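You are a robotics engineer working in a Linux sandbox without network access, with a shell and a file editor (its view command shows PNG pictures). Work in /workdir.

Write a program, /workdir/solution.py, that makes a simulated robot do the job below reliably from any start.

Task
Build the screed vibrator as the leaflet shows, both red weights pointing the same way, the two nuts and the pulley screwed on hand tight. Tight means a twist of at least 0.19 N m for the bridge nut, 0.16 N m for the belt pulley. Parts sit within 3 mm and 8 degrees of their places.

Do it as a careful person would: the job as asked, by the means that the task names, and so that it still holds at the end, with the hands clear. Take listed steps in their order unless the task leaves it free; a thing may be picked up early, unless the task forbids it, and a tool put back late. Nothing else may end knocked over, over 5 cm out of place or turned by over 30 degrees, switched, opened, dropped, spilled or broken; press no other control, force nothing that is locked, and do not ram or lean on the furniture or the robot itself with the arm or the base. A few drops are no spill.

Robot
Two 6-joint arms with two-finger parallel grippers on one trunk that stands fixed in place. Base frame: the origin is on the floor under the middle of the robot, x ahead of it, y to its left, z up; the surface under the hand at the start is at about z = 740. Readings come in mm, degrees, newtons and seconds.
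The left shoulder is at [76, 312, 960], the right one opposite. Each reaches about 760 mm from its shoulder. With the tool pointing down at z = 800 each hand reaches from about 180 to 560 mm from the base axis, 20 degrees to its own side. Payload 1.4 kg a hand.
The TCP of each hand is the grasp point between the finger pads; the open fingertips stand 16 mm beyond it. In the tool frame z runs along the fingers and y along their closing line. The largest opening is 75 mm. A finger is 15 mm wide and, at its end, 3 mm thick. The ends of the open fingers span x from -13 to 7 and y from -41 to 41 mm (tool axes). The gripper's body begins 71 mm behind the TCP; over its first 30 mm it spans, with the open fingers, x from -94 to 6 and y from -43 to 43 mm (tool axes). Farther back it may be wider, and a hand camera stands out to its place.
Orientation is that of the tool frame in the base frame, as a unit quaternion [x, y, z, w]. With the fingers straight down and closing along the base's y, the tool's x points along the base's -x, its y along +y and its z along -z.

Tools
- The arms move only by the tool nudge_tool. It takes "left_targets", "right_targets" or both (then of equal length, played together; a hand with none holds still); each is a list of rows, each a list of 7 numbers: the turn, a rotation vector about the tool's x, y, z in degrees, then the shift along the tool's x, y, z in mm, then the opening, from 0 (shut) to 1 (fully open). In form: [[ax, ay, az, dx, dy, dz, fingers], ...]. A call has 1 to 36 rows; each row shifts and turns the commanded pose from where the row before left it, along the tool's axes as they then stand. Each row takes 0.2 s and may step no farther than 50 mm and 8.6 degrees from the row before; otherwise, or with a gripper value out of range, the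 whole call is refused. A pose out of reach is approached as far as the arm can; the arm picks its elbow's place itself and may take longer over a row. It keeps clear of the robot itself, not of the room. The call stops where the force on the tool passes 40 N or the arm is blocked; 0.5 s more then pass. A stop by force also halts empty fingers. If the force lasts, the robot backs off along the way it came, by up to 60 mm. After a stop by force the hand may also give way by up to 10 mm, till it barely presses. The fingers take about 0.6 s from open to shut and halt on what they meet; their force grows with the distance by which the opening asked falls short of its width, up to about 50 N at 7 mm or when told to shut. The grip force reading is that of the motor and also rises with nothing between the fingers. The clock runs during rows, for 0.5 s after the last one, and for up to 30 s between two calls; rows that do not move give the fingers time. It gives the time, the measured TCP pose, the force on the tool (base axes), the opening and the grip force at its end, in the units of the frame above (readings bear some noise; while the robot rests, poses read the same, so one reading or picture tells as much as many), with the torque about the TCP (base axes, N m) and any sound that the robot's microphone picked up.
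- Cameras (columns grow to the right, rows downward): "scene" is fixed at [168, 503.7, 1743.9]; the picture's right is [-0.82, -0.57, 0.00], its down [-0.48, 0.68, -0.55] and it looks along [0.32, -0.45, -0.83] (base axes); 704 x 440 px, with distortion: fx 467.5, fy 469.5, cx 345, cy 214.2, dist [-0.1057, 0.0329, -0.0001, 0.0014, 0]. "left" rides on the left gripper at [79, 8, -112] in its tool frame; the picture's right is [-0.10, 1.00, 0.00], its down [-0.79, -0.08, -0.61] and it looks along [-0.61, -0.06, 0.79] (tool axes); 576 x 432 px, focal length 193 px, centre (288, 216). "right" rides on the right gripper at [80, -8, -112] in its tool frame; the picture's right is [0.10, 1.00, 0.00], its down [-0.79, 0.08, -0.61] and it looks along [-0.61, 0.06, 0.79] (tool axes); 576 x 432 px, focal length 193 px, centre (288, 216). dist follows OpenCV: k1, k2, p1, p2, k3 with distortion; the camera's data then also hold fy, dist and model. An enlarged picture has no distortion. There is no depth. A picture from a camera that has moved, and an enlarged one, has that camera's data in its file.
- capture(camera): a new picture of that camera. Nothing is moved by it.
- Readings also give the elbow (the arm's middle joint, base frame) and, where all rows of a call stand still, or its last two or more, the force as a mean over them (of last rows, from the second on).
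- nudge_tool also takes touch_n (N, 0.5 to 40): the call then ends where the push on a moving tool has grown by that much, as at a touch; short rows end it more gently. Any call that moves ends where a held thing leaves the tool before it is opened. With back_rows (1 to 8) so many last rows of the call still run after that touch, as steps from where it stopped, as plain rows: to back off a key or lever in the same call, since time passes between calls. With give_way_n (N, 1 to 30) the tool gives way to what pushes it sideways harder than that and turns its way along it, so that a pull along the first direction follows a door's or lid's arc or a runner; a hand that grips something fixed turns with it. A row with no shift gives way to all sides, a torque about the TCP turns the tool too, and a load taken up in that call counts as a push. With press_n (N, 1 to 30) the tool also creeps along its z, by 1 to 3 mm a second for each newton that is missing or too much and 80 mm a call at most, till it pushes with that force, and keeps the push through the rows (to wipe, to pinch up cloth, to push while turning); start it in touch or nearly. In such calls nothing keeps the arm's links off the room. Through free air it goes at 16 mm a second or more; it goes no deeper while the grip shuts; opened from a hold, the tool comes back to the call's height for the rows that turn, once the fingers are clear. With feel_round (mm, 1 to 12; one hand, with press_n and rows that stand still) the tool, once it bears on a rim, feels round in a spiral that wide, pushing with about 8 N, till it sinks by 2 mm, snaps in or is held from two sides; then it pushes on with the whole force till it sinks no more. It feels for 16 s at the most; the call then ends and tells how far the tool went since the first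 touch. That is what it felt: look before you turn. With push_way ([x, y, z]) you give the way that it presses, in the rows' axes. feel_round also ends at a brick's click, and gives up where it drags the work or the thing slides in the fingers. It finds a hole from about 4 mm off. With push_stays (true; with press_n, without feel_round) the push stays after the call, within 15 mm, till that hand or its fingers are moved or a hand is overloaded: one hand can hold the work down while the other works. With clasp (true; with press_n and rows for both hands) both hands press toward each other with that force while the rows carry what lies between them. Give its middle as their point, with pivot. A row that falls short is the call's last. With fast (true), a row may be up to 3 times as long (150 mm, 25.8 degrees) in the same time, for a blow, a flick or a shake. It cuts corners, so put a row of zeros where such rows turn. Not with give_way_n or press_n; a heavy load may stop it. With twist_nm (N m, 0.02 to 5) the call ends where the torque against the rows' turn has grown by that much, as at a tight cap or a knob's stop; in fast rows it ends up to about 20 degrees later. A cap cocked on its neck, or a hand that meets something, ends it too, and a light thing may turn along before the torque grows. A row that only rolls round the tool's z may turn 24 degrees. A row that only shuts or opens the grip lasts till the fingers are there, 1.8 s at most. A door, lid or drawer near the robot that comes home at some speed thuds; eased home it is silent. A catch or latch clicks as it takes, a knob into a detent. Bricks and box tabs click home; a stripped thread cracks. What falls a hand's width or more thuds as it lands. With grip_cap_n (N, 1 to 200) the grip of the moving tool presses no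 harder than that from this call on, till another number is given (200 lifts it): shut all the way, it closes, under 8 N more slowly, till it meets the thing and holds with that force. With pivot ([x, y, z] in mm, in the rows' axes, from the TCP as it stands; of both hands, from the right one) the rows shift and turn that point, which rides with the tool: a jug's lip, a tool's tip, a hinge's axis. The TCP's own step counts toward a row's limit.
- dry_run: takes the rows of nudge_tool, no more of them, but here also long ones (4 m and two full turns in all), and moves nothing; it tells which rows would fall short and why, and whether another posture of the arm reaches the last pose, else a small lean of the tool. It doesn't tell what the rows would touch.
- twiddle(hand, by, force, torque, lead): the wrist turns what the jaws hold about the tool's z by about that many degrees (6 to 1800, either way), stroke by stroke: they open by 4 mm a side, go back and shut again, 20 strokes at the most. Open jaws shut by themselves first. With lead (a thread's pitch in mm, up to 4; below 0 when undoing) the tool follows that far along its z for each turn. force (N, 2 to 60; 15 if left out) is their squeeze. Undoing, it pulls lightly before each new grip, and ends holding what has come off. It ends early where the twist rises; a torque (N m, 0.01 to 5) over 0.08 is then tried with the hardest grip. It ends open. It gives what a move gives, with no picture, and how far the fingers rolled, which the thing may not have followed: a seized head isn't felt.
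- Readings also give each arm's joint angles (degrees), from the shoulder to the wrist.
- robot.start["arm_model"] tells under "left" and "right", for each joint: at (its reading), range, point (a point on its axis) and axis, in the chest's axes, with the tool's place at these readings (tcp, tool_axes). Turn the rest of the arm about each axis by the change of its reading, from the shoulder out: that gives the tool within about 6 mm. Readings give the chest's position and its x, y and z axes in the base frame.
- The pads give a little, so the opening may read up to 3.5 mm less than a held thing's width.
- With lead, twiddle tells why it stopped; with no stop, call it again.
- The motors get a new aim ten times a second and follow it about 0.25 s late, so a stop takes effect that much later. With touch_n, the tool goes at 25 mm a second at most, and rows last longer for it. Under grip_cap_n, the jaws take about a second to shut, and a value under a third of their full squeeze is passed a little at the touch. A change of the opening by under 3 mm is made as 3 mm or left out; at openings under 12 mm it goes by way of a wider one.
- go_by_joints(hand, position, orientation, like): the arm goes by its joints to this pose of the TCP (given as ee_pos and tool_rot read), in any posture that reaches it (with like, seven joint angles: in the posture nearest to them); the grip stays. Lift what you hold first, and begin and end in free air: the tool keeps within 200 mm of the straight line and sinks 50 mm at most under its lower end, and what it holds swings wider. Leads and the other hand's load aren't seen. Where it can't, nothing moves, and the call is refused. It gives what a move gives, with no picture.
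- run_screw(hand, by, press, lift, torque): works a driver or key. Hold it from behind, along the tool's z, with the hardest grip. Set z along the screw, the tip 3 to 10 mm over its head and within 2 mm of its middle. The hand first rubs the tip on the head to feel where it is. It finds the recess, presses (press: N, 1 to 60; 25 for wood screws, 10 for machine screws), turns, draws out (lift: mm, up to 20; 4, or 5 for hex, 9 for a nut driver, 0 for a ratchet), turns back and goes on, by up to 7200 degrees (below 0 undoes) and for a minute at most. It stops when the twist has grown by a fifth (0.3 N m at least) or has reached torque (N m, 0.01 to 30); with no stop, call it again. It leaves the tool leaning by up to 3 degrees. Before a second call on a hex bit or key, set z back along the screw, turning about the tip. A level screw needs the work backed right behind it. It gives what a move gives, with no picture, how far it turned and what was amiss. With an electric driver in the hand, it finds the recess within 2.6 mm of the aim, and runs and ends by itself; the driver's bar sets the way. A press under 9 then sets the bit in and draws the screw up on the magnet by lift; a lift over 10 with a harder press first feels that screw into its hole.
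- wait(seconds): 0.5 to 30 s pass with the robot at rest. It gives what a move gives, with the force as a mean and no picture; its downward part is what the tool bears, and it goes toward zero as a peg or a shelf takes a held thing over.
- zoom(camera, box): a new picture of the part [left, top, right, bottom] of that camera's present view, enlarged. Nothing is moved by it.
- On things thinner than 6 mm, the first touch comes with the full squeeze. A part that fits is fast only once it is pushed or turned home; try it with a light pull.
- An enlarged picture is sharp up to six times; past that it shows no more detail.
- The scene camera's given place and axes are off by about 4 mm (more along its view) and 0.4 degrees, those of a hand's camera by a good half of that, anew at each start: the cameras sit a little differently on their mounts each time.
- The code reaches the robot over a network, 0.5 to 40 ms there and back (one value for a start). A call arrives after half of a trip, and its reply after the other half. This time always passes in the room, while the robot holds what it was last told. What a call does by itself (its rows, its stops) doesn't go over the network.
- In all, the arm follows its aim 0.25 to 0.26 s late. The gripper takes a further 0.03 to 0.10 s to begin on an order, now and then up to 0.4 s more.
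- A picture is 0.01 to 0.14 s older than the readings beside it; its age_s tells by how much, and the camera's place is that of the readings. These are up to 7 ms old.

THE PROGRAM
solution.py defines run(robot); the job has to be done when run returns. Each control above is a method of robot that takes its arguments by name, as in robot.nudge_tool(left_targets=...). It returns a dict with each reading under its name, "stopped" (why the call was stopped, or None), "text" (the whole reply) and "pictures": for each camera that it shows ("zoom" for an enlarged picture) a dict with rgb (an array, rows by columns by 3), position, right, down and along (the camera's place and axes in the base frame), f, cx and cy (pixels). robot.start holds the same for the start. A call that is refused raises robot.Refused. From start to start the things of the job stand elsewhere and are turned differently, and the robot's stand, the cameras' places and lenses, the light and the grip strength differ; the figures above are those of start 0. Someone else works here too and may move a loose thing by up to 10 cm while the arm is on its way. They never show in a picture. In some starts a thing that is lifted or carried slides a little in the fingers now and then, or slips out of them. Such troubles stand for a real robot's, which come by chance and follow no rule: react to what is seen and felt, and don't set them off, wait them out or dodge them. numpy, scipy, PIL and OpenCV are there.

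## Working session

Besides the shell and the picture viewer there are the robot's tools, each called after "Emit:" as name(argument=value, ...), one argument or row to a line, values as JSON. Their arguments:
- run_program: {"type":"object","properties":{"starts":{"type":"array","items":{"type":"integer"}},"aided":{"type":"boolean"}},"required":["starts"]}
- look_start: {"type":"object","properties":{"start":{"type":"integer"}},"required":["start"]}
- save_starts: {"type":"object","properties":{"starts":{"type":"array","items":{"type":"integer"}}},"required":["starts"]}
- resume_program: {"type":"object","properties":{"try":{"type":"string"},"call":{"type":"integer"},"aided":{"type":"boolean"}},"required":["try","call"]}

Start 0 reads:
clock: 0.0
left_ee_pos: [243.4, 484.9, 1008.3]
left_tool_rot: [-0.001, 1.0, 0.009, 0.001]
left_ft_force: [0.1, 0.0, -0.4]
left_torque: [-0.01, -0.01, -0.02]
left_opening: 75.0
left_gripper_force: 0.0
left_joint angles: [-38.7, 4.1, 0.0, 93.9, 81.2, 90.8, -38.6]
left_elbow: [90.1, 323.9, 1223.0]
right_ee_pos: [258.4, -89.0, 1028.7]
right_tool_rot: [-0.001, 1.0, 0.002, 0.003]
right_ft_force: [-0.2, 0.9, 0.7]
right_torque: [-0.01, -0.01, -0.03]
right_opening: 75.0
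right_gripper_force: 0.2
right_joint angles: [41.1, 11.6, 0.0, 80.6, 87.5, 90.0, 40.9]
right_elbow: [114.9, -252.1, 1219.1]
chest position: [0.0, 0.0, 960.0]
chest axes: [[1.0, -0.0004, 0.0], [0.0004, 1.0, 0.0], [0.0, 0.0, 1.0]]
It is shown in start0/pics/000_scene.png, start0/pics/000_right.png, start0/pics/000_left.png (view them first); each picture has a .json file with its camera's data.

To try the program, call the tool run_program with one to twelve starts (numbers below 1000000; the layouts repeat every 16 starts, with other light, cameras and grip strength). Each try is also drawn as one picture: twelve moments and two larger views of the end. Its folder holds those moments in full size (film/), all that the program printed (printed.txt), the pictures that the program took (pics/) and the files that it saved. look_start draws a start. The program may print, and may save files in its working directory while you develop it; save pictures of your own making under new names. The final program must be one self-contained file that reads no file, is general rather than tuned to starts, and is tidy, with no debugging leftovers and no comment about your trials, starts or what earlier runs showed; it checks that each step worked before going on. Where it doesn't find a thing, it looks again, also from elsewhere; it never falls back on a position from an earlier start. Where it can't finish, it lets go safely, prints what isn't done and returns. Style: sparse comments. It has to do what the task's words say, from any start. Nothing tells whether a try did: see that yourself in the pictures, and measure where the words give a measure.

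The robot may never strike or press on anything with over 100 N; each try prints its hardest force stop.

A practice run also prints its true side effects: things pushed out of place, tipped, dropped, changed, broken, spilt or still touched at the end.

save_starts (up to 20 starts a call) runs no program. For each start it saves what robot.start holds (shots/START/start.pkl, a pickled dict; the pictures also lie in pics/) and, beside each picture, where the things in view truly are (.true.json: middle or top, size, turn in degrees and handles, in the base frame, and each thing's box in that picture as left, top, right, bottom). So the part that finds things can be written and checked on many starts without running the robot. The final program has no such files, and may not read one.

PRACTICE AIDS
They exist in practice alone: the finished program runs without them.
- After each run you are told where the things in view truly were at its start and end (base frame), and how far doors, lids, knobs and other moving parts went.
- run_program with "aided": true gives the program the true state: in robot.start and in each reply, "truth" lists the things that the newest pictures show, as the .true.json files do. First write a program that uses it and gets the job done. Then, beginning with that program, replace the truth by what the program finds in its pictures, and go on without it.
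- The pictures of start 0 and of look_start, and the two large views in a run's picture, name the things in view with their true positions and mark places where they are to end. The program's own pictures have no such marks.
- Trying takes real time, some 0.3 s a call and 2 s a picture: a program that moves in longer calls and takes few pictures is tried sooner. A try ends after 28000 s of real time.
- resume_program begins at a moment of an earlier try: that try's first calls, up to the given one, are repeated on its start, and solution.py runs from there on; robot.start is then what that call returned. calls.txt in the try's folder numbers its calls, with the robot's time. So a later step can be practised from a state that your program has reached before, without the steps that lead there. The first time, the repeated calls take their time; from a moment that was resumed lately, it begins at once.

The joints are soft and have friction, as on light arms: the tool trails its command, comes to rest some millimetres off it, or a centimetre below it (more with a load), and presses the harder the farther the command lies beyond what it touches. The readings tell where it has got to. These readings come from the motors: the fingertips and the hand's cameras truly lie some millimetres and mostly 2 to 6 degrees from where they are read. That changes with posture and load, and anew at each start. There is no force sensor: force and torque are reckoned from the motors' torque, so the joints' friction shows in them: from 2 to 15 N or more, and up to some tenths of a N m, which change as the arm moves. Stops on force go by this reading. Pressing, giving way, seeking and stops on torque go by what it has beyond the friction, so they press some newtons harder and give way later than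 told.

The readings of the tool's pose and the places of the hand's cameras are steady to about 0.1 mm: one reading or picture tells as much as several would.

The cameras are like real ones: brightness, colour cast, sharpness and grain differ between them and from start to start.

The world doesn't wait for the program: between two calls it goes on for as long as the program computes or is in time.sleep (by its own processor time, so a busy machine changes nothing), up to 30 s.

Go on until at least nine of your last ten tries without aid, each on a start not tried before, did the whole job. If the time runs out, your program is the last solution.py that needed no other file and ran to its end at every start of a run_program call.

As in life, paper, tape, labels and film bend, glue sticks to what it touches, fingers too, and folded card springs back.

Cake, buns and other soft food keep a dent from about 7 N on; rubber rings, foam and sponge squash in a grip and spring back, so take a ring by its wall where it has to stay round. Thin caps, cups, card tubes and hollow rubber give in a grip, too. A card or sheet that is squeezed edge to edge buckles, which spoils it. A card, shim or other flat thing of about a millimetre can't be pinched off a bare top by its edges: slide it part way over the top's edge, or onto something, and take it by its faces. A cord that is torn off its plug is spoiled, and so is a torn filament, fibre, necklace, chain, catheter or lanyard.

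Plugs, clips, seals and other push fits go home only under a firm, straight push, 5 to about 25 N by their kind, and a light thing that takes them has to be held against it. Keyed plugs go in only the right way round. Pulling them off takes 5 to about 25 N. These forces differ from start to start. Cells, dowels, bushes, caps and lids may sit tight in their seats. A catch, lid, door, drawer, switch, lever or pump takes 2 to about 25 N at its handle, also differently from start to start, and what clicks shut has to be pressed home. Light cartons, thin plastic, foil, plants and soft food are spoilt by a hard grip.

```bash
cd /workdir; ls -laR . | head -50; nproc; free -g; python3 -c "import sys; print(sys.version)"; pip list 2>/dev/null
```

```text
.:
total 16
drwxr-xr-x  4 agent agent 4096 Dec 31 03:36 .
drwxr-xr-x 22 root  root  4096 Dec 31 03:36 ..
drwxr-xr-x  2 agent agent 4096 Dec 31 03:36 pics
drwxr-xr-x  3 agent agent 4096 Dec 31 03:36 start0

./pics:
total 8
drwxr-xr-x 2 agent agent 4096 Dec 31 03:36 .
drwxr-xr-x 4 agent agent 4096 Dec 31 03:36 ..

./start0:
total 12
drwxr-xr-x 3 agent agent 4096 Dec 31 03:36 .
drwxr-xr-x 4 agent agent 4096 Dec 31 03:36 ..
drwxr-xr-x 2 agent agent 4096 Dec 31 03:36 pics

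./start0/pics:
total 1204
drwxr-xr-x 2 agent agent   4096 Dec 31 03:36 .
drwxr-xr-x 3 agent agent   4096 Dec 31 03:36 ..
-rw-r--r-- 1 agent agent    195 Jan  1  1970 000_left.json
-rw-r--r-- 1 agent agent 385690 Jan  1  1970 000_left.png
-rw-r--r-- 1 agent agent    195 Jan  1  1970 000_right.json
-rw-r--r-- 1 agent agent 375162 Jan  1  1970 000_right.png
-rw-r--r-- 1 agent agent    275 Jan  1  1970 000_scene.json
-rw-r--r-- 1 agent agent 443197 Jan  1  1970 000_scene.png
2
               total        used        free      shared  buff/cache   available
Mem:               3           0           3           0           0           3
Swap:              0           0           0
3.13.15 (main, Aug  5 2026, 12:25:43) [GCC 15.3.0]
```

View /workdir/start0/pics/000_scene.png

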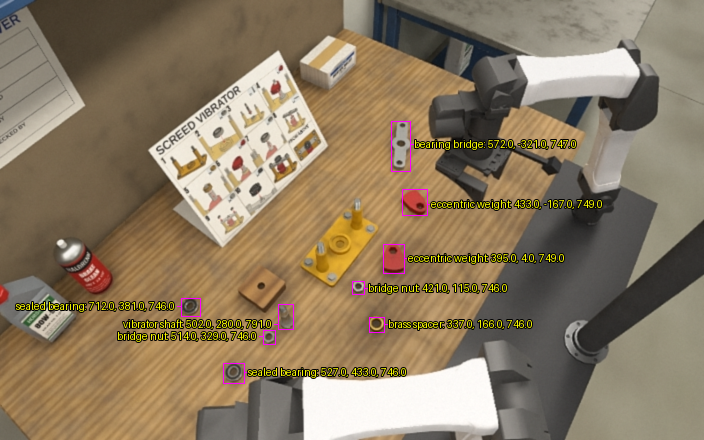

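View /workdir/start0/pics/000_right.png

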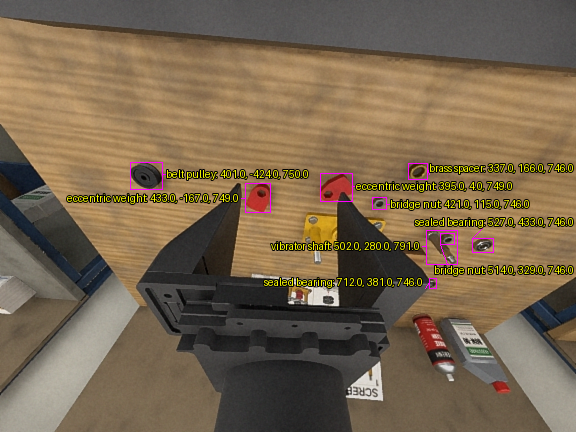

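View /workdir/start0/pics/000_left.png

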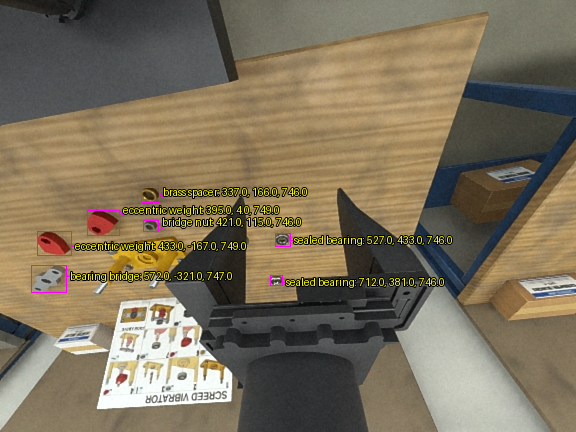

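```bash
cd /workdir; cat start0/pics/*.json; python3 -c "
import numpy, scipy, PIL, cv2; print(numpy.__version__, scipy.__version__, PIL.__version__, cv2.__version__)"; python3 -c "import torch"; python3 -c "import matplotlib"; python3 -c "import sklearn"; which gcc g++ cc
cat > solution.py <<'EOF'
def run(robot):
    print({k:(v if k!='pictures' else list(v)) for k,v in robot.start.items()})
    print(dir(robot))
    r=robot.zoom(camera='scene', box=[140,40,340,250])
    print({k:(v if k!='pictures' else {a:{c:(d if c!='rgb' else d.shape) for c,d in b.items()} for a,b in v.items()}) for k,v in r.items()})
    robot.zoom(camera='scene', box=[155,110,255,190])
    robot.zoom(camera='scene', box=[220,55,320,135])
    robot.zoom(camera='scene', box=[180,160,280,240])
    robot.zoom(camera='scene', box=[240,110,340,190])
    robot.zoom(camera='scene', box=[290,190,400,290])
    robot.zoom(camera='scene', box=[220,260,320,350])
    robot.zoom(camera='left', box=[90,290,240,415])
EOF
```

```text
{"position": [163.8, 489.8, 1120.0], "right": [0.096, 0.9952, 0.0193], "down": [0.7861, -0.0877, 0.6119], "along": [0.6107, -0.0436, -0.7907], "f": 193.4, "cx": 288.0, "cy": 216.0, "age_s": 0.07}{"position": [178.6, -97.4, 1140.8], "right": [-0.0996, 0.9951, 0.0039], "down": [0.783, 0.0759, 0.6172], "along": [0.6138, 0.0645, -0.7867], "f": 193.4, "cx": 288.0, "cy": 216.0, "age_s": 0.073}{"position": [168.0, 503.7, 1743.9], "right": [-0.8205, -0.5716, 0.0], "down": [-0.4766, 0.6841, -0.5521], "along": [0.3156, -0.453, -0.8338], "f": 467.5, "cx": 345.0, "cy": 214.2, "fy": 469.5, "dist": [-0.1057, 0.0329, -0.0001, 0.0014, 0], "model": "radial", "age_s": 0.079}2.3.5 1.16.1 12.3.0 4.12.0Traceback (most recent call last):
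  File "<string>", line 1, in <module>
    import torch
ModuleNotFoundError: No module named 'torch'
Traceback (most recent call last):
  File "<string>", line 1, in <module>
    import matplotlib
ModuleNotFoundError: No module named 'matplotlib'
Traceback (most recent call last):
  File "<string>", line 1, in <module>
    import sklearn
ModuleNotFoundError: No module named 'sklearn'
which: no gcc in (/usr/local/sbin:/usr/local/bin:/usr/sbin:/usr/bin:/sbin:/bin)
which: no g++ in (/usr/local/sbin:/usr/local/bin:/usr/sbin:/usr/bin:/sbin:/bin)
which: no cc in (/usr/local/sbin:/usr/local/bin:/usr/sbin:/usr/bin:/sbin:/bin)
```

Emit:
run_program(
  starts=[0],
  aided=true,
)

```text
start 0: the program ran to its end; ended at 0 s after 8 calls; force stops 0; side effects: none; picture: runs/001_start0/film.png
truly, at the start (base frame, mm): sealed bearing middle [527.0, 433.0, 746.0], turned -153.0 degrees; vibrator shaft middle [502.0, 280.0, 791.0], turned -90.0 degrees; eccentric weight middle [395.0, 4.0, 749.0], turned -145.0 degrees; brass spacer middle [337.0, 166.0, 746.0], turned -17.0 degrees; eccentric weight middle [433.0, -167.0, 749.0], turned 69.0 degrees; sealed bearing middle [712.0, 381.0, 746.0], turned 69.0 degrees; bearing bridge middle [572.0, -321.0, 747.0], turned 118.0 degrees; bridge nut middle [421.0, 115.0, 746.0], turned 77.0 degrees; bridge nut middle [514.0, 329.0, 746.0], turned 152.0 degrees; belt pulley middle [401.0, -424.0, 750.0], turned -50.0 degrees
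truly, at the end (base frame, mm): sealed bearing middle [527.0, 433.0, 746.0], turned -153.0 degrees; vibrator shaft middle [502.0, 280.0, 791.0], turned -90.0 degrees; eccentric weight middle [395.0, 4.0, 749.0], turned -145.0 degrees; brass spacer middle [337.0, 166.0, 746.0], turned -17.0 degrees; eccentric weight middle [433.0, -167.0, 749.0], turned 69.0 degrees; sealed bearing middle [712.0, 381.0, 746.0], turned 69.0 degrees; bearing bridge middle [572.0, -321.0, 747.0], turned 118.0 degrees; bridge nut middle [421.0, 115.0, 746.0], turned 77.0 degrees; bridge nut middle [514.0, 329.0, 746.0], turned 152.0 degrees; belt pulley middle [401.0, -424.0, 750.0], turned -50.0 degrees
e, False, False, False, False, False, False], 'tcp': [258.7, -88.9, 68.8], 'tool_axes': [[-1.0, -0.002, -0.0058], [-0.002, 1.0, 0.0039], [0.0058, 0.0039, -1.0]]}}}
['Refused', '__class__', '__copy__', '__deepcopy__', '__delattr__', '__dict__', '__dir__', '__doc__', '__eq__', '__firstlineno__', '__format__', '__ge__', '__getattr__', '__getattribute__', '__getstate__', '__gt__', '__hash__', '__init__', '__init_subclass__', '__le__', '__lt__', '__module__', '__ne__', '__new__', '__reduce__', '__reduce_ex__', '__repr__', '__setattr__', '__sizeof__', '__static_attributes__', '__str__', '__subclasshook__', '__weakref__', '_answer', '_n', 'start']
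{'stopped': None, 'text': '2.04 times; it has an f, cx and cy of its own', '2.04 times; it has an f, cx and cy of its own': '', 'truth': [{'name': 'sealed bearing', 'centre': [527.0, 433.0, 746.0], 'size': [40.0, 40.0, 12.0], 'yaw': -153.0, 'tilt': 0, 'foot_top_z': [740.0, 752.0]}, {'name': 'vibrator shaft', 'centre': [502.0, 280.0, 791.0], 'size': [30.0, 30.0, 102.0], 'yaw': -90.0, 'tilt': 0, 'foot_top_z': [740.0, 842.0]}, {'name': 'eccentric weight', 'centre': [395.0, 4.0, 749.0], 'size': [48.0, 70.0, 18.0], 'yaw': -145.0, 'tilt': 0, 'foot_top_z': [740.0, 758.0]}, {'name': 'brass spacer', 'centre': [337.0, 166.0, 746.0], 'size': [32.0, 32.0, 13.0], 'yaw': -17.0, 'tilt': 0, 'foot_top_z': [740.0, 753.0]}, {'name': 'eccentric weight', 'centre': [433.0, -167.0, 749.0], 'size': [48.0, 70.0, 18.0], 'yaw': 69.0, 'tilt': 0, 'foot_top_z': [740.0, 758.0]}, {'name': 'sealed bearing', 'centre': [712.0, 381.0, 746.0], 'size': [40.0, 40.0, 12.0], 'yaw': 69.0, 'tilt': 0, 'foot_top_z': [740.0, 752.0]}, {'name': 'bearing bridge', 'centre': [572.0, -321.0, 747.0], 'size': [176.0, 54.0, 14.0], 'yaw': 118.0, 'tilt': 0, 'foot_top_z': [740.0, 754.0]}, {'name': 'bridge nut', 'centre': [421.0, 115.0, 746.0], 'size': [24.0, 28.0, 13.0], 'yaw': 77.0, 'tilt': 0, 'foot_top_z': [740.0, 753.0]}, {'name': 'bridge nut', 'centre': [514.0, 329.0, 746.0], 'size': [24.0, 28.0, 13.0], 'yaw': 152.0, 'tilt': 0, 'foot_top_z': [740.0, 753.0]}, {'name': 'belt pulley', 'centre': [401.0, -424.0, 750.0], 'size': [56.0, 56.0, 20.0], 'yaw': -50.0, 'tilt': 0, 'foot_top_z': [740.0, 760.0]}], 'pictures': {'zoom': {'position': array([ 168. ,  503.7, 1743.9]), 'right': array([-0.8205, -0.5716,  0.    ]), 'down': array([-0.4766,  0.6841, -0.5521]), 'along': array([ 0.3156, -0.453 , -0.8338]), 'f': 955.3, 'cx': 574.2, 'cy':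 367.0, 'age_s': 0.086, 'rgb': (442, 704, 3)}}}
```

Emit:
save_starts(
  starts=[0,1,2,3,4,5,6,7,8,9,10,11,12,13,14,15],
)

```text
shots/0: start.pkl, pics/000_scene.true.json, pics/000_right.true.json, pics/000_left.true.json
shots/1: start.pkl, pics/000_scene.true.json, pics/000_right.true.json, pics/000_left.true.json
shots/2: start.pkl, pics/000_scene.true.json, pics/000_right.true.json, pics/000_left.true.json
shots/3: start.pkl, pics/000_scene.true.json, pics/000_right.true.json, pics/000_left.true.json
shots/4: start.pkl, pics/000_scene.true.json, pics/000_right.true.json, pics/000_left.true.json
shots/5: start.pkl, pics/000_scene.true.json, pics/000_right.true.json, pics/000_left.true.json
shots/6: start.pkl, pics/000_scene.true.json, pics/000_right.true.json, pics/000_left.true.json
shots/7: start.pkl, pics/000_scene.true.json, pics/000_right.true.json, pics/000_left.true.json
shots/8: start.pkl, pics/000_scene.true.json, pics/000_right.true.json, pics/000_left.true.json
shots/9: start.pkl, pics/000_scene.true.json, pics/000_right.true.json, pics/000_left.true.json
shots/10: start.pkl, pics/000_scene.true.json, pics/000_right.true.json, pics/000_left.true.json
shots/11: start.pkl, pics/000_scene.true.json, pics/000_right.true.json, pics/000_left.true.json
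shots/12: start.pkl, pics/000_scene.true.json, pics/000_right.true.json, pics/000_left.true.json
shots/13: start.pkl, pics/000_scene.true.json, pics/000_right.true.json, pics/000_left.true.json
shots/14: start.pkl, pics/000_scene.true.json, pics/000_right.true.json, pics/000_left.true.json
shots/15: start.pkl, pics/000_scene.true.json, pics/000_right.true.json, pics/000_left.true.json
```

```bash
cd /workdir; ls -R runs/001_start0 | head -60; cat runs/001_start0/calls.txt; head -c 6000 runs/001_start0/printed.txt; cat shots/0/pics/000_scene.true.json
```

```text
runs/001_start0:
calls.txt
film
film.png
pics
printed.txt
solution.py

runs/001_start0/film:
00_0s.png
01_0s.png
02_0s.png
03_0s.png
04_0s.png
05_0s.png
06_0s.png
07_0s.png
08_0s.png
09_0s.png
10_0s.png
11_0s.png

runs/001_start0/pics:
000_left.json
000_left.png
000_right.json
000_right.png
000_scene.json
000_scene.png
001_zoom.json
001_zoom.png
002_zoom.json
002_zoom.png
003_zoom.json
003_zoom.png
004_zoom.json
004_zoom.png
005_zoom.json
005_zoom.png
006_zoom.json
006_zoom.png
007_zoom.json
007_zoom.png
008_zoom.json
008_zoom.png
1 0.0 s zoom
2 0.1 s zoom
3 0.1 s zoom
4 0.1 s zoom
5 0.1 s zoom
6 0.1 s zoom
7 0.1 s zoom
8 0.2 s zoom
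{'stopped': None, 'text': 'clock: 0.0\nleft_ee_pos: [243.4, 484.9, 1008.3]\nleft_tool_rot: [-0.001, 1.0, 0.009, 0.001]\nleft_ft_force: [0.1, 0.0, -0.4]\nleft_torque: [-0.01, -0.01, -0.02]\nleft_opening: 75.0\nleft_gripper_force: 0.0\nleft_joint angles: [-38.7, 4.1, 0.0, 93.9, 81.2, 90.8, -38.6]\nleft_elbow: [90.1, 323.9, 1223.0]\nright_ee_pos: [258.4, -89.0, 1028.7]\nright_tool_rot: [-0.001, 1.0, 0.002, 0.003]\nright_ft_force: [-0.2, 0.9, 0.7]\nright_torque: [-0.01, -0.01, -0.03]\nright_opening: 75.0\nright_gripper_force: 0.2\nright_joint angles: [41.1, 11.6, 0.0, 80.6, 87.5, 90.0, 40.9]\nright_elbow: [114.9, -252.1, 1219.1]\nchest position: [0.0, 0.0, 960.0]\nchest axes: [[1.0, -0.0004, 0.0], [0.0004, 1.0, 0.0], [0.0, 0.0, 1.0]]', 'clock': 0.0, 'left_ee_pos': [243.4, 484.9, 1008.3], 'left_tool_rot': [-0.001, 1.0, 0.009, 0.001], 'left_ft_force': [0.1, 0.0, -0.4], 'left_torque': [-0.01, -0.01, -0.02], 'left_opening': 75.0, 'left_gripper_force': 0.0, 'left_joint angles': [-38.7, 4.1, 0.0, 93.9, 81.2, 90.8, -38.6], 'left_elbow': [90.1, 323.9, 1223.0], 'right_ee_pos': [258.4, -89.0, 1028.7], 'right_tool_rot': [-0.001, 1.0, 0.002, 0.003], 'right_ft_force': [-0.2, 0.9, 0.7], 'right_torque': [-0.01, -0.01, -0.03], 'right_opening': 75.0, 'right_gripper_force': 0.2, 'right_joint angles': [41.1, 11.6, 0.0, 80.6, 87.5, 90.0, 40.9], 'right_elbow': [114.9, -252.1, 1219.1], 'chest position': [0.0, 0.0, 960.0], 'chest axes': [[1.0, -0.0004, 0.0], [0.0004, 1.0, 0.0], [0.0, 0.0, 1.0]], 'truth': [{'name': 'sealed bearing', 'centre': [527.0, 433.0, 746.0], 'size': [40.0, 40.0, 12.0], 'yaw': -153.0, 'tilt': 0, 'foot_top_z': [740.0, 752.0]}, {'name': 'vibrator shaft', 'centre': [502.0, 280.0, 791.0], 'size': [30.0, 30.0, 102.0], 'yaw': -90.0, 'tilt': 0, 'foot_top_z': [740.0, 842.0]}, {'name':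 'eccentric weight', 'centre': [395.0, 4.0, 749.0], 'size': [48.0, 70.0, 18.0], 'yaw': -145.0, 'tilt': 0, 'foot_top_z': [740.0, 758.0]}, {'name': 'brass spacer', 'centre': [337.0, 166.0, 746.0], 'size': [32.0, 32.0, 13.0], 'yaw': -17.0, 'tilt': 0, 'foot_top_z': [740.0, 753.0]}, {'name': 'eccentric weight', 'centre': [433.0, -167.0, 749.0], 'size': [48.0, 70.0, 18.0], 'yaw': 69.0, 'tilt': 0, 'foot_top_z': [740.0, 758.0]}, {'name': 'sealed bearing', 'centre': [712.0, 381.0, 746.0], 'size': [40.0, 40.0, 12.0], 'yaw': 69.0, 'tilt': 0, 'foot_top_z': [740.0, 752.0]}, {'name': 'bearing bridge', 'centre': [572.0, -321.0, 747.0], 'size': [176.0, 54.0, 14.0], 'yaw': 118.0, 'tilt': 0, 'foot_top_z': [740.0, 754.0]}, {'name': 'bridge nut', 'centre': [421.0, 115.0, 746.0], 'size': [24.0, 28.0, 13.0], 'yaw': 77.0, 'tilt': 0, 'foot_top_z': [740.0, 753.0]}, {'name': 'bridge nut', 'centre': [514.0, 329.0, 746.0], 'size': [24.0, 28.0, 13.0], 'yaw': 152.0, 'tilt': 0, 'foot_top_z': [740.0, 753.0]}, {'name': 'belt pulley', 'centre': [401.0, -424.0, 750.0], 'size': [56.0, 56.0, 20.0], 'yaw': -50.0, 'tilt': 0, 'foot_top_z': [740.0, 760.0]}], 'pictures': ['scene', 'right', 'left'], 'arm_model': {'left': {'at': [-38.73, 4.09, 0.0, 93.91, 81.25, 90.78, -38.64], 'range': [[-148.0, 173.0], [-88.0, 118.0], [0.0, 0.0], [2.0, 175.0], [-88.0, 88.0], [2.0, 178.0], [-118.0, 118.0]], 'point': [[60.0, 300.0, -40.9], [75.6, 312.5, 0.0], [75.6, 312.5, 0.0], [90.3, 324.3, 263.3], [286.1, 481.3, 288.6], [317.6, 506.6, 215.1], [286.9, 482.6, 179.3]], 'axis': [[0.0, 0.0, -1.0], [-0.6257, 0.7801, 0.0], [0.0, 0.0, 0.0], [-0.6257, 0.7801, 0.0], [-0.6257, 0.7801, 0.0], [0.78, 0.6256, 0.013], [-0.0016, -0.0187, 0.9998]], 'slides': [False, False, False, False, False, False, False], 'tcp': [243.1, 485.0, 48.3], 'tool_axes':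 [[-1.0, -0.0017, -0.0017], [-0.0017, 0.9998, 0.0187], [0.0016, 0.0187, -0.9998]]}, 'right': {'at': [41.06, 11.57, 0.0, 80.58, 87.45, 90.05, 40.94], 'range': [[-148.0, 173.0], [-88.0, 118.0], [0.0, 0.0], [2.0, 175.0], [-88.0, 88.0], [2.0, 178.0], [-118.0, 118.0]], 'point': [[60.0, -300.0, -40.9], [75.1, -286.8, 0.0], [75.1, -286.8, 0.0], [115.0, -252.1, 258.6], [301.3, -89.8, 309.4], [331.5, -63.5, 235.7], [301.9, -89.3, 200.1]], 'axis': [[0.0, 0.0, 1.0], [-0.6568, 0.7541, 0.0], [0.0, 0.0, 0.0], [-0.6568, 0.7541, 0.0], [-0.6568, 0.7541, 0.0], [-0.754, -0.6568, -0.0069], [0.0058, 0.0039, -1.0]], 'slides': [False, False, False, False, False, False, False], 'tcp': [258.7, -88.9, 68.8], 'tool_axes': [[-1.0, -0.002, -0.0058], [-0.002, 1.0, 0.0039], [0.0058, 0.0039, -1.0]]}}}
['Refused', '__class__', '__copy__', '__deepcopy__', '__delattr__', '__dict__', '__dir__', '__doc__', '__eq__', '__firstlineno__', '__format__', '__ge__', '__getattr__', '__getattribute__', '__getstate__', '__gt__', '__hash__', '__init__', '__init_subclass__', '__le__', '__lt__', '__module__', '__ne__', '__new__', '__reduce__', '__reduce_ex__', '__repr__', '__setattr__', '__sizeof__', '__static_attributes__', '__str__', '__subclasshook__', '__weakref__', '_answer', '_n', 'start']
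{'stopped': None, 'text': '2.04 times; it has an f, cx and cy of its own', '2.04 times; it has an f, cx and cy of its own': '', 'truth': [{'name': 'sealed bearing', 'centre': [527.0, 433.0, 746.0], 'size': [40.0, 40.0, 12.0], 'yaw': -153.0, 'tilt': 0, 'foot_top_z': [740.0, 752.0]}, {'name': 'vibrator shaft', 'centre': [502.0, 280.0, 791.0], 'size': [30.0, 30.0, 102.0], 'yaw': -90.0, 'tilt': 0, 'foot_top_z': [740.0, 842.0]}, {'name': 'eccentric weight', 'centre': [395.0, 4.0, 749.0], 'size': [48.0, 70.0, 18.0], 'yaw': -145.0, 'tilt': 0, 'foot_top_z': [740.0, 758.0]}, {'name': 'brass spacer', 'centre': [337.0, 166.0, 746.0], 'size': [32.0, 32.0, 13.0], 'yaw': -17.0, 'tilt': 0, 'foot_top_z': [740.0, 753.0]}, {'name': 'eccentric weight', 'centre': [433.0, -167.0, 749.0], 'size': [48.0, 70.0, 18.0], 'yaw': 69.0, 'tilt': 0, 'foot_top_z': [740.0, 758.0]}, {'name': 'sealed bearing', 'centre': [712.0, 381.0, 746.0], 'size': [40.0, 40.0, 12.0], 'yaw': 69.0, 'tilt': 0, 'foot_top_z': [740.0, 752.0]}, {'name': 'bearing bridge', 'centre': [572.0, -321.0, 747.0], 'size': [176.0, 54.0, 14.0], 'yaw': 118.0, 'tilt': 0, 'foot_to{"time_s": 0.0, "things": [{"name": "sealed bearing", "centre": [527.0, 433.0, 746.0], "size": [40.0, 40.0, 12.0], "yaw": -153.0, "tilt": 0, "foot_top_z": [740.0, 752.0], "box": [223, 363, 244, 383]}, {"name": "vibrator shaft", "centre": [502.0, 280.0, 791.0], "size": [30.0, 30.0, 102.0], "yaw": -90.0, "tilt": 0, "foot_top_z": [740.0, 842.0], "box": [278, 304, 293, 329]}, {"name": "eccentric weight", "centre": [395.0, 4.0, 749.0], "size": [48.0, 70.0, 18.0], "yaw": -145.0, "tilt": 0, "foot_top_z": [740.0, 758.0], "box": [383, 244, 404, 273]}, {"name": "brass spacer", "centre": [337.0, 166.0, 746.0], "size": [32.0, 32.0, 13.0], "yaw": -17.0, "tilt": 0, "foot_top_z":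 [740.0, 753.0], "box": [369, 317, 384, 332]}, {"name": "eccentric weight", "centre": [433.0, -167.0, 749.0], "size": [48.0, 70.0, 18.0], "yaw": 69.0, "tilt": 0, "foot_top_z": [740.0, 758.0], "box": [402, 189, 427, 215]}, {"name": "sealed bearing", "centre": [712.0, 381.0, 746.0], "size": [40.0, 40.0, 12.0], "yaw": 69.0, "tilt": 0, "foot_top_z": [740.0, 752.0], "box": [181, 298, 200, 316]}, {"name": "bearing bridge", "centre": [572.0, -321.0, 747.0], "size": [176.0, 54.0, 14.0], "yaw": 118.0, "tilt": 0, "foot_top_z": [740.0, 754.0], "box": [391, 121, 410, 171]}, {"name": "bridge nut", "centre": [421.0, 115.0, 746.0], "size": [24.0, 28.0, 13.0], "yaw": 77.0, "tilt": 0, "foot_top_z": [740.0, 753.0], "box": [352, 281, 364, 294]}, {"name": "bridge nut", "centre": [514.0, 329.0, 746.0], "size": [24.0, 28.0, 13.0], "yaw": 152.0, "tilt": 0, "foot_top_z": [740.0, 753.0], "box": [263, 330, 275, 344]}, {"name": "belt pulley", "centre": [401.0, -424.0, 750.0], "size": [56.0, 56.0, 20.0], "yaw": -50.0, "tilt": 0, "foot_top_z": [740.0, 760.0]}]}
```

View /workdir/runs/001_start0/pics/001_zoom.png

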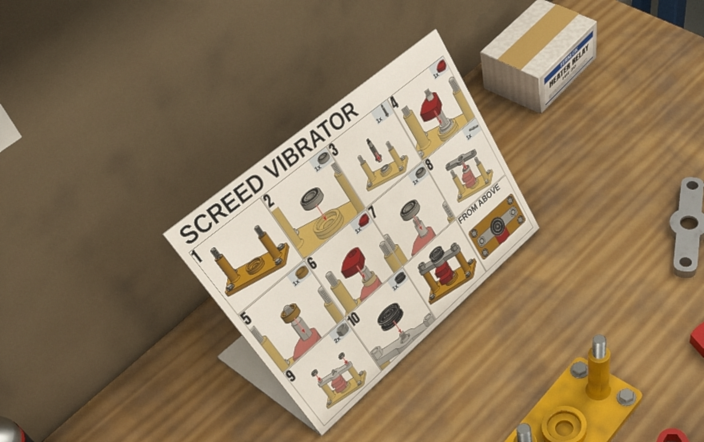

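View /workdir/runs/001_start0/pics/002_zoom.png

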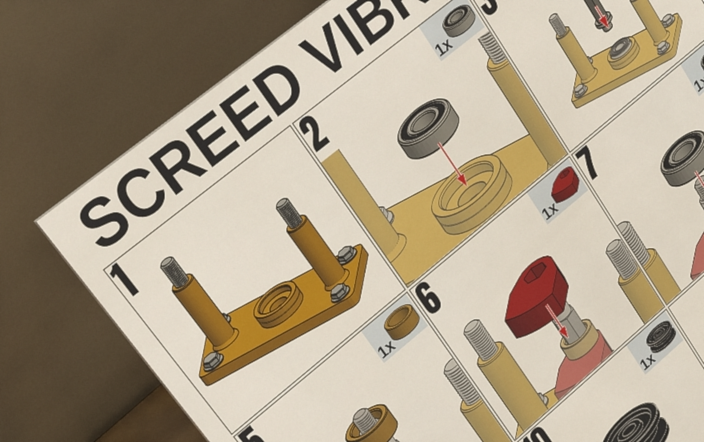

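View /workdir/runs/001_start0/pics/003_zoom.png

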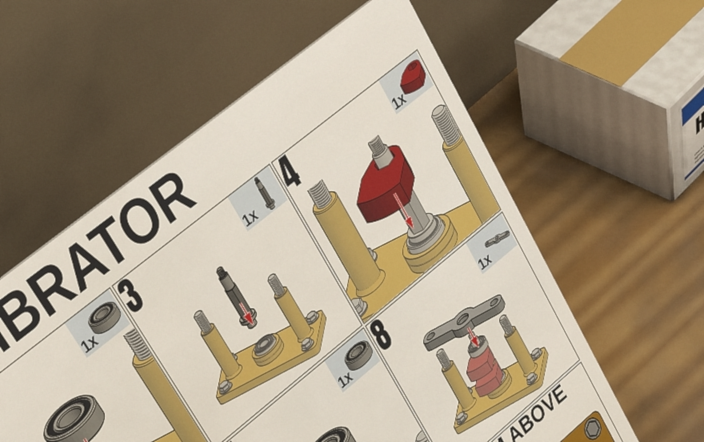

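View /workdir/runs/001_start0/pics/004_zoom.png

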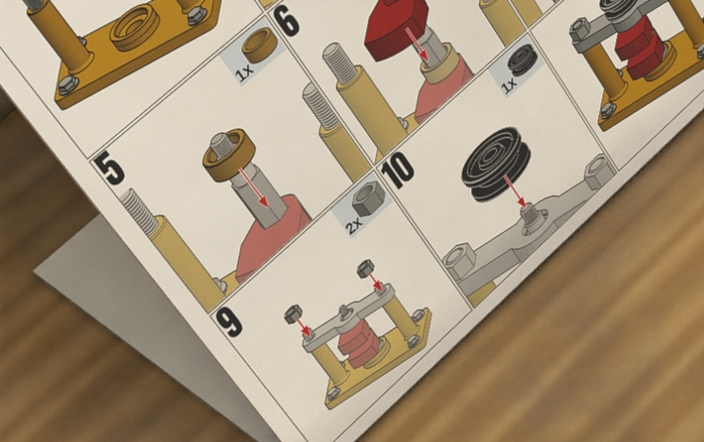

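View /workdir/runs/001_start0/pics/005_zoom.png

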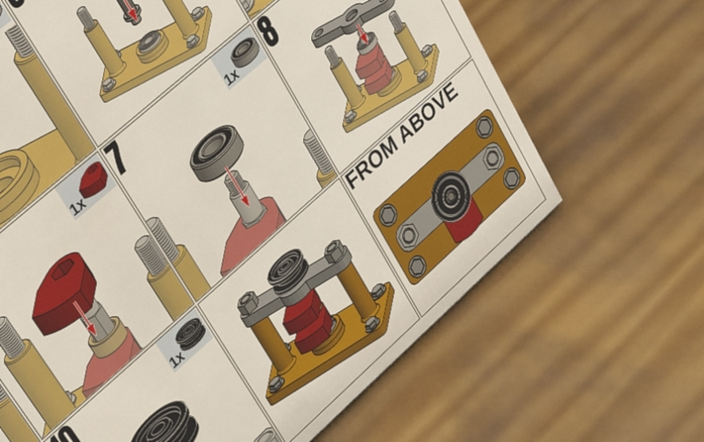

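View /workdir/runs/001_start0/pics/006_zoom.png

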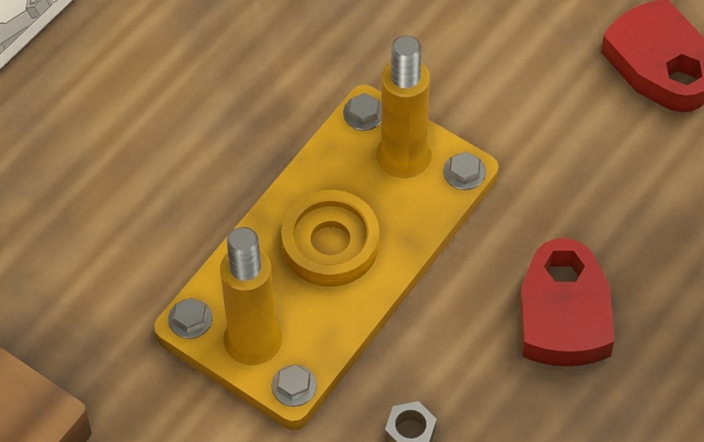

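View /workdir/runs/001_start0/pics/007_zoom.png

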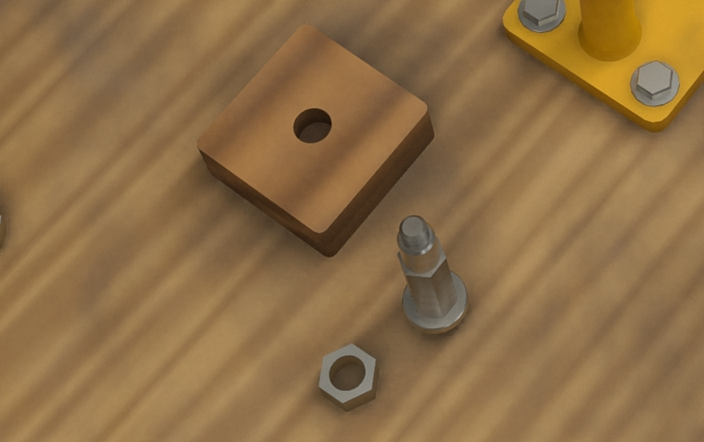

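View /workdir/runs/001_start0/pics/008_zoom.png

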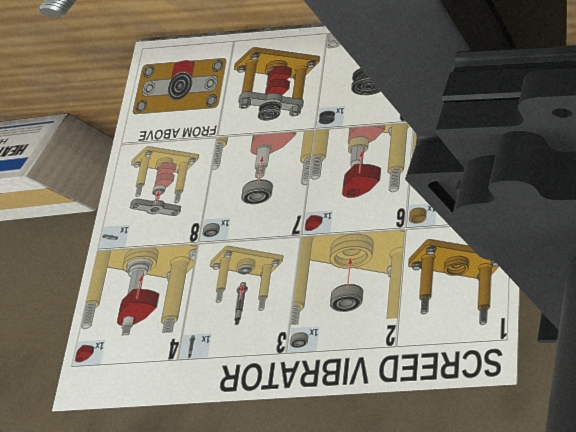

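View /workdir/runs/001_start0/film.png

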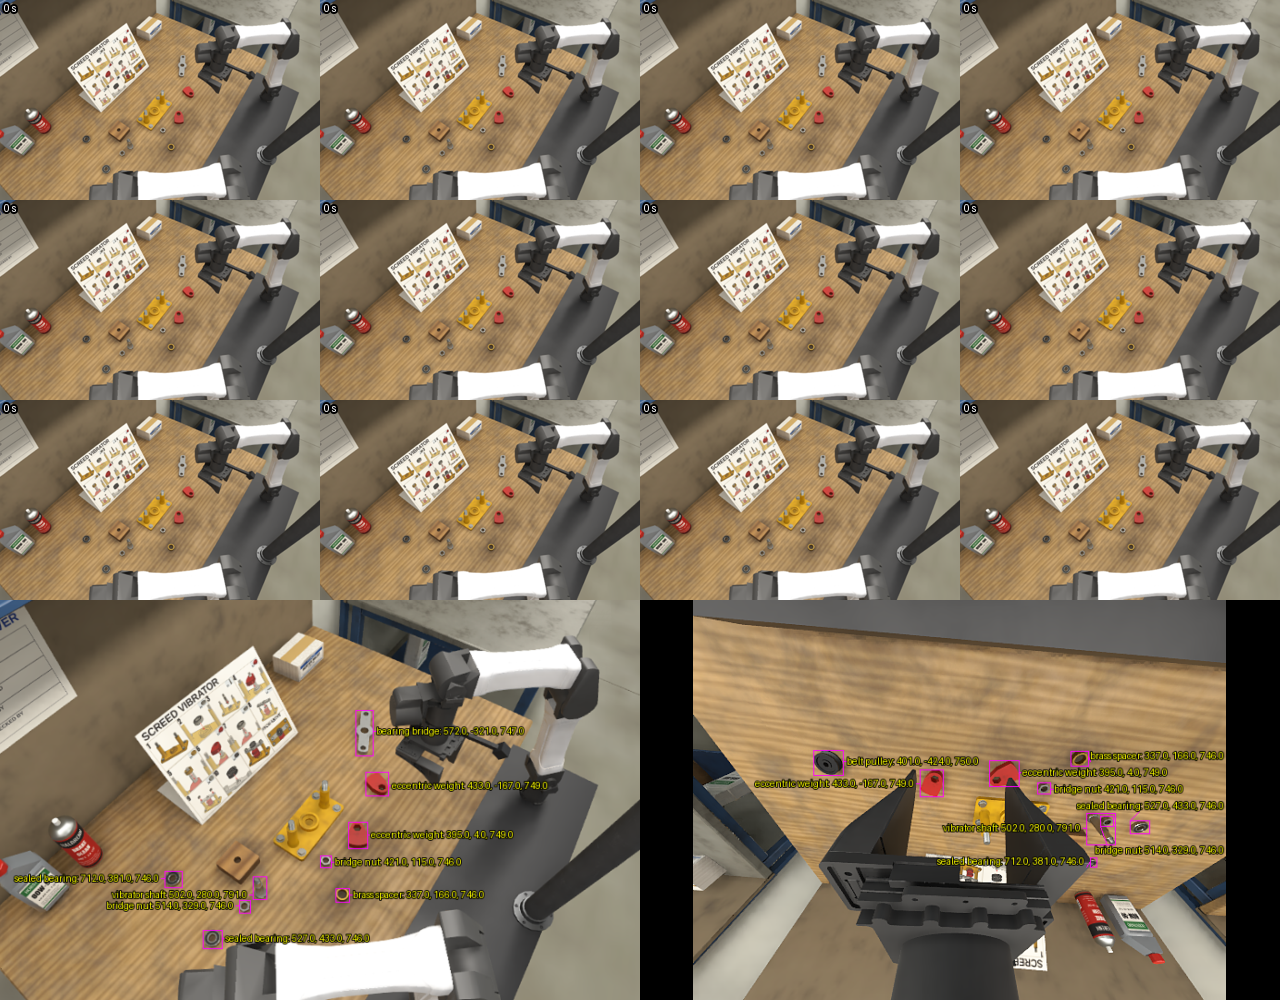

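```bash
cd /workdir; cat > mont.py <<'EOF'
import sys
from PIL import Image
def mont(files,out,cols=2,scale=1.0):
    ims=[Image.open(f).convert('RGB') if isinstance(f,str) else Image.fromarray(f) for f in files]
    w=max(i.width for i in ims);h=max(i.height for i in ims)
    w=int(w*scale);h=int(h*scale)
    rows=(len(ims)+cols-1)//cols
    M=Image.new('RGB',(w*cols,h*rows))
    for k,i in enumerate(ims):
        if scale!=1: i=i.resize((int(i.width*scale),int(i.height*scale)),Image.LANCZOS)
        M.paste(i,((k%cols)*w,(k//cols)*h))
    M.save(out)
if __name__=='__main__':
    mont(sys.argv[4:],sys.argv[1],int(sys.argv[2]),float(sys.argv[3]))
EOF
mkdir -p v; python3 mont.py v/a.png 3 0.9 shots/{1,2,3,4,5,6,7,8,9}/pics/000_scene.png;  python3 mont.py v/b.png 3 0.9 shots/{10,11,12,13,14,15}/pics/000_scene.png
python3 - <<'EOF'
import pickle,json
for s in range(16):
    d=pickle.load(open(f'shots/{s}/start.pkl','rb'))
    T={}
    for c in ['scene','left','right']:
        for t in json.load(open(f'shots/{s}/pics/000_{c}.true.json'))['things']:
            T[(t['name'],tuple(t['centre']))]=t
    p=d['pictures']
    print(s,d['left_ee_pos'],d['right_ee_pos'],d['chest position'],p['scene']['position'],p['scene']['along'],p['scene']['f'],p['left']['f'],p['right']['f'])
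    print('   ','; '.join(f"{k[0].split()[-1]} {[int(x) for x in k[1]]} {int(t['yaw'])}"+(f" tilt{t['tilt']}" if t['tilt'] else '') for k,t in sorted(T.items())), len(T))
    print('   ',set((k[0].split()[-1],tuple(t['size'])) for k,t in T.items())-{('bearing',(40,40,12)),('shaft',(30,30,102)),('weight',(48,70,18)),('spacer',(32,32,13)),('bridge',(176,54,14)),('nut',(24,28,13)),('pulley',(56,56,20))})
EOF
```

```text
0 [243.4, 484.9, 1008.3] [258.4, -89.0, 1028.7] [0.0, 0.0, 960.0] [ 168.   503.7 1743.9] [ 0.3156 -0.453  -0.8338] 467.5 193.4 193.4
    bridge [572, -321, 747] 118; pulley [401, -424, 750] -50; spacer [337, 166, 746] -17; nut [421, 115, 746] 77; nut [514, 329, 746] 152; weight [395, 4, 749] -145; weight [433, -167, 749] 69; bearing [527, 433, 746] -153; bearing [712, 381, 746] 69; shaft [502, 280, 791] -90 10
    set()
1 [299.9, 400.1, 1008.7] [318.7, -233.7, 1009.1] [0.1, 0.0, 960.0] [-163.9  807.5 2334. ] [ 0.3546 -0.4896 -0.7966] 543.7 193.4 193.4
    bridge [580, -544, 747] -155; pulley [421, -316, 750] -79; spacer [692, -26, 746] 28; nut [502, 338, 746] 79; nut [559, 395, 746] 64; weight [468, -70, 749] -127; weight [542, -315, 749] 58; bearing [368, -189, 746] -147; bearing [544, 69, 746] -29; shaft [500, 295, 791] -40 10
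    set()
2 [301.2, 256.4, 1009.3] [396.4, -301.6, 882.5] [0.1, 0.0, 960.1] [ -62.3  787.7 1491. ] [ 0.4322 -0.5612 -0.7059] 419.2 193.4 193.4
    bridge [663, 105, 747] 103; pulley [458, 79, 750] 42; spacer [416, 344, 746] 23; nut [355, 538, 746] 149; nut [618, 530, 746] -159; weight [437, -261, 749] 49; weight [603, -108, 749] 167; bearing [271, 606, 746] -95; bearing [487, 550, 746] -97; block [600, 450, 755] -90; shaft [565, 128, 791] 2 11
    {('block', (80.0, 80.0, 30.0))}
3 [295.9, 409.7, 1007.2] [312.1, -242.0, 1029.8] [0.1, -0.0, 959.9] [ 184.9  435.5 1741.3] [ 0.2487 -0.4804 -0.8411] 543.7 193.4 193.4
    bridge [452, -513, 747] 145; pulley [373, -131, 750] -176; spacer [396, 86, 746] -98; nut [560, 295, 746] 90; nut [729, 232, 746] 111; weight [471, -343, 749] 119; weight [563, -239, 749] -17; bearing [508, 151, 746] 152; bearing [634, -69, 746] -128; shaft [444, -145, 791] 0 10
    set()
4 [252.4, 474.8, 1008.8] [270.5, -449.3, 1007.0] [-0.0, -0.1, 959.7] [ 281.4  702.6 1581.6] [ 0.1692 -0.6512 -0.7398] 433.7 193.4 193.4
    bridge [560, -299, 747] 142; pulley [475, -94, 750] 122; spacer [462, 392, 746] 53; nut [367, 271, 746] 77; nut [420, 145, 746] -128; weight [394, 1, 749] 71; weight [657, -5, 749] -47; bearing [497, 176, 746] -120; bearing [598, 382, 746] -3; shaft [681, 179, 791] 63 10
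    set()
5 [69.5, 571.4, 1003.3] [394.5, -298.2, 883.0] [0.1, 0.0, 959.9] [ 482.  -423.8 1708.5] [-0.1161  0.6361 -0.7628] 543.7 193.4 193.4
    bridge [527, 394, 747] 129; pulley [707, 101, 750] 147; spacer [267, 662, 746] 33; nut [71, 790, 746] 21; nut [279, 423, 746] 69; weight [293, 258, 749] 128; weight [503, 183, 749] 156; bearing [283, 842, 746] 149; bearing [326, 330, 746] -138; block [318, 601, 755] -45; shaft [141, 747, 791] -59 11
    {('block', (80.0, 80.0, 30.0))}
6 [286.3, 425.5, 1007.9] [290.3, -163.4, 1008.2] [-0.1, 0.0, 960.1] [ 171.6  463.2 1725.9] [ 0.2743 -0.5253 -0.8055] 480.6 193.4 193.4
    bridge [671, -362, 747] 124; pulley [418, -514, 750] 7; spacer [368, -1, 746] 115; nut [458, 151, 746] -154; nut [528, 19, 746] 22; weight [382, -125, 749] -11; weight [472, -258, 749] -173; bearing [368, 191, 746] 134; bearing [450, 312, 746] 25; shaft [420, -145, 752] 179 tilt95 10
    set()
7 [260.2, 461.9, 1007.9] [259.0, -88.5, 1009.0] [0.1, -0.2, 960.0] [ 335.3  639.9 1724.6] [ 0.107  -0.5151 -0.8504] 386.4 193.4 193.4
    bridge [684, -259, 747] 1; pulley [467, -338, 750] 137; spacer [502, 175, 746] 72; nut [398, 334, 746] -160; nut [490, 281, 746] -122; weight [327, -126, 749] -85; weight [524, -93, 749] 103; bearing [417, 105, 746] 115; bearing [546, 501, 746] -139; shaft [407, 263, 791] -14 10
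    set()
8 [238.1, 488.7, 1009.1] [267.3, -53.6, 1008.8] [0.0, -0.0, 960.1] [ 317.8  733.  1576.2] [ 0.1102 -0.6497 -0.7521] 460.3 193.4 193.4
    bridge [597, -154, 747] -27; pulley [414, -350, 750] -84; spacer [521, 143, 746] 95; nut [393, 56, 746] 110; nut [405, 349, 746] -148; weight [325, -32, 749] 148; weight [425, -67, 749] 112; bearing [526, 279, 746] -175; bearing [619, 83, 746] 47; shaft [459, 431, 791] 7 10
    set()
9 [294.2, 411.9, 1008.9] [304.0, -251.3, 1009.3] [0.1, -0.0, 959.9] [ 369.9 -772.4 1618.6] [ 0.0576  0.5732 -0.8174] 435.5 193.4 193.4
    bridge [671, -350, 747] -95; pulley [541, -519, 750] 124; spacer [346, 289, 746] -15; nut [412, 98, 746] 22; nut [443, 176, 746] -142; weight [369, -232, 749] -180; weight [569, -250, 749] -1; bearing [483, 30, 746] 27; bearing [624, 329, 746] -16; shaft [600, -133, 791] -96 10
    set()
10 [306.4, 301.5, 1032.1] [159.0, -546.3, 1032.0] [0.1, -0.0, 959.8] [ 466.7  551.4 1529. ] [-0.0867 -0.7553 -0.6496] 464.4 193.4 193.4
    bridge [468, -473, 747] -140; pulley [106, -575, 750] -142; spacer [489, -184, 746] -83; nut [518, -30, 746] -50; nut [526, 42, 746] -93; weight [153, -470, 749] 41; weight [266, -646, 749] 24; bearing [240, -420, 746] 51; bearing [694, 41, 746] -62; shaft [406, -220, 791] -44 10
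    set()
11 [245.4, 484.1, 1009.7] [258.8, -86.3, 1009.1] [0.1, 0.2, 959.9] [ 214.6  625.9 1731.8] [ 0.3049 -0.4704 -0.8281] 399.9 193.4 193.4
    bridge [583, -354, 747] 150; pulley [372, -232, 750] -130; spacer [484, 532, 746] -33; nut [563, 492, 746] 125; nut [749, 374, 746] -22; weight [405, 113, 749] -15; weight [539, -109, 749] 53; bearing [304, 154, 746] 48; bearing [481, 403, 746] -146; shaft [410, 239, 791] -103 10
    set()
12 [243.7, 484.3, 1008.6] [263.4, -73.6, 1008.1] [0.2, 0.1, 959.9] [ 163.3 -524.1 1648.9] [ 0.3354  0.5236 -0.7832] 477.6 193.4 193.4
    bridge [509, -227, 747] -4; pulley [549, -325, 750] -119; spacer [582, 258, 746] -95; nut [372, 261, 746] 102; nut [481, 262, 746] -149; weight [301, -119, 749] 25; weight [500, 88, 749] 53; bearing [379, 55, 746] 88; bearing [506, 362, 746] -54; shaft [614, 397, 791] -159 10
    set()
13 [277.0, 439.6, 1007.8] [299.2, -146.3, 1008.1] [0.0, 0.0, 960.1] [  51.6 -597.6 1571.3] [ 0.3928  0.5667 -0.7243] 515.9 193.4 193.4
    bridge [539, -236, 747] -9; pulley [603, -395, 750] -92; spacer [597, 64, 746] 162; nut [587, 244, 746] -126; nut [763, 328, 746] -158; weight [378, -127, 749] -145; weight [393, -275, 749] 27; bearing [383, 136, 746] 75; bearing [437, 60, 746] 177; shaft [672, 280, 791] 6 10
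    set()
14 [266.1, 457.2, 1007.9] [289.9, -164.7, 1008.9] [-0.1, -0.0, 960.2] [-875.1 1387.5 2143.5] [ 0.5809 -0.5946 -0.5558] 543.7 193.4 193.4
    bridge [641, -91, 747] 77; pulley [522, -249, 750] 141; spacer [449, 82, 746] 83; nut [509, 259, 746] -17; nut [545, 452, 746] 161; weight [269, -48, 749] 50; weight [389, -260, 749] -90; bearing [421, 21, 746] 144; bearing [482, 367, 746] 10; shaft [456, 237, 791] -6 10
    set()
15 [157.6, 541.3, 1007.7] [398.2, -302.3, 882.1] [-0.0, -0.2, 959.9] [ 962.3 -391.3 1452.1] [-0.5388  0.6167 -0.5739] 485.0 193.4 193.4
    bridge [575, 422, 747] 142; pulley [687, 102, 750] 19; spacer [39, 542, 746] 30; nut [389, 528, 746] 71; nut [471, 535, 746] -152; weight [421, 133, 749] -112; weight [613, 162, 749] 103; bearing [159, 460, 746] 136; bearing [372, 308, 746] 124; block [283, 636, 755] -45; shaft [486, 400, 791] -115 11
    {('block', (80.0, 80.0, 30.0))}
```

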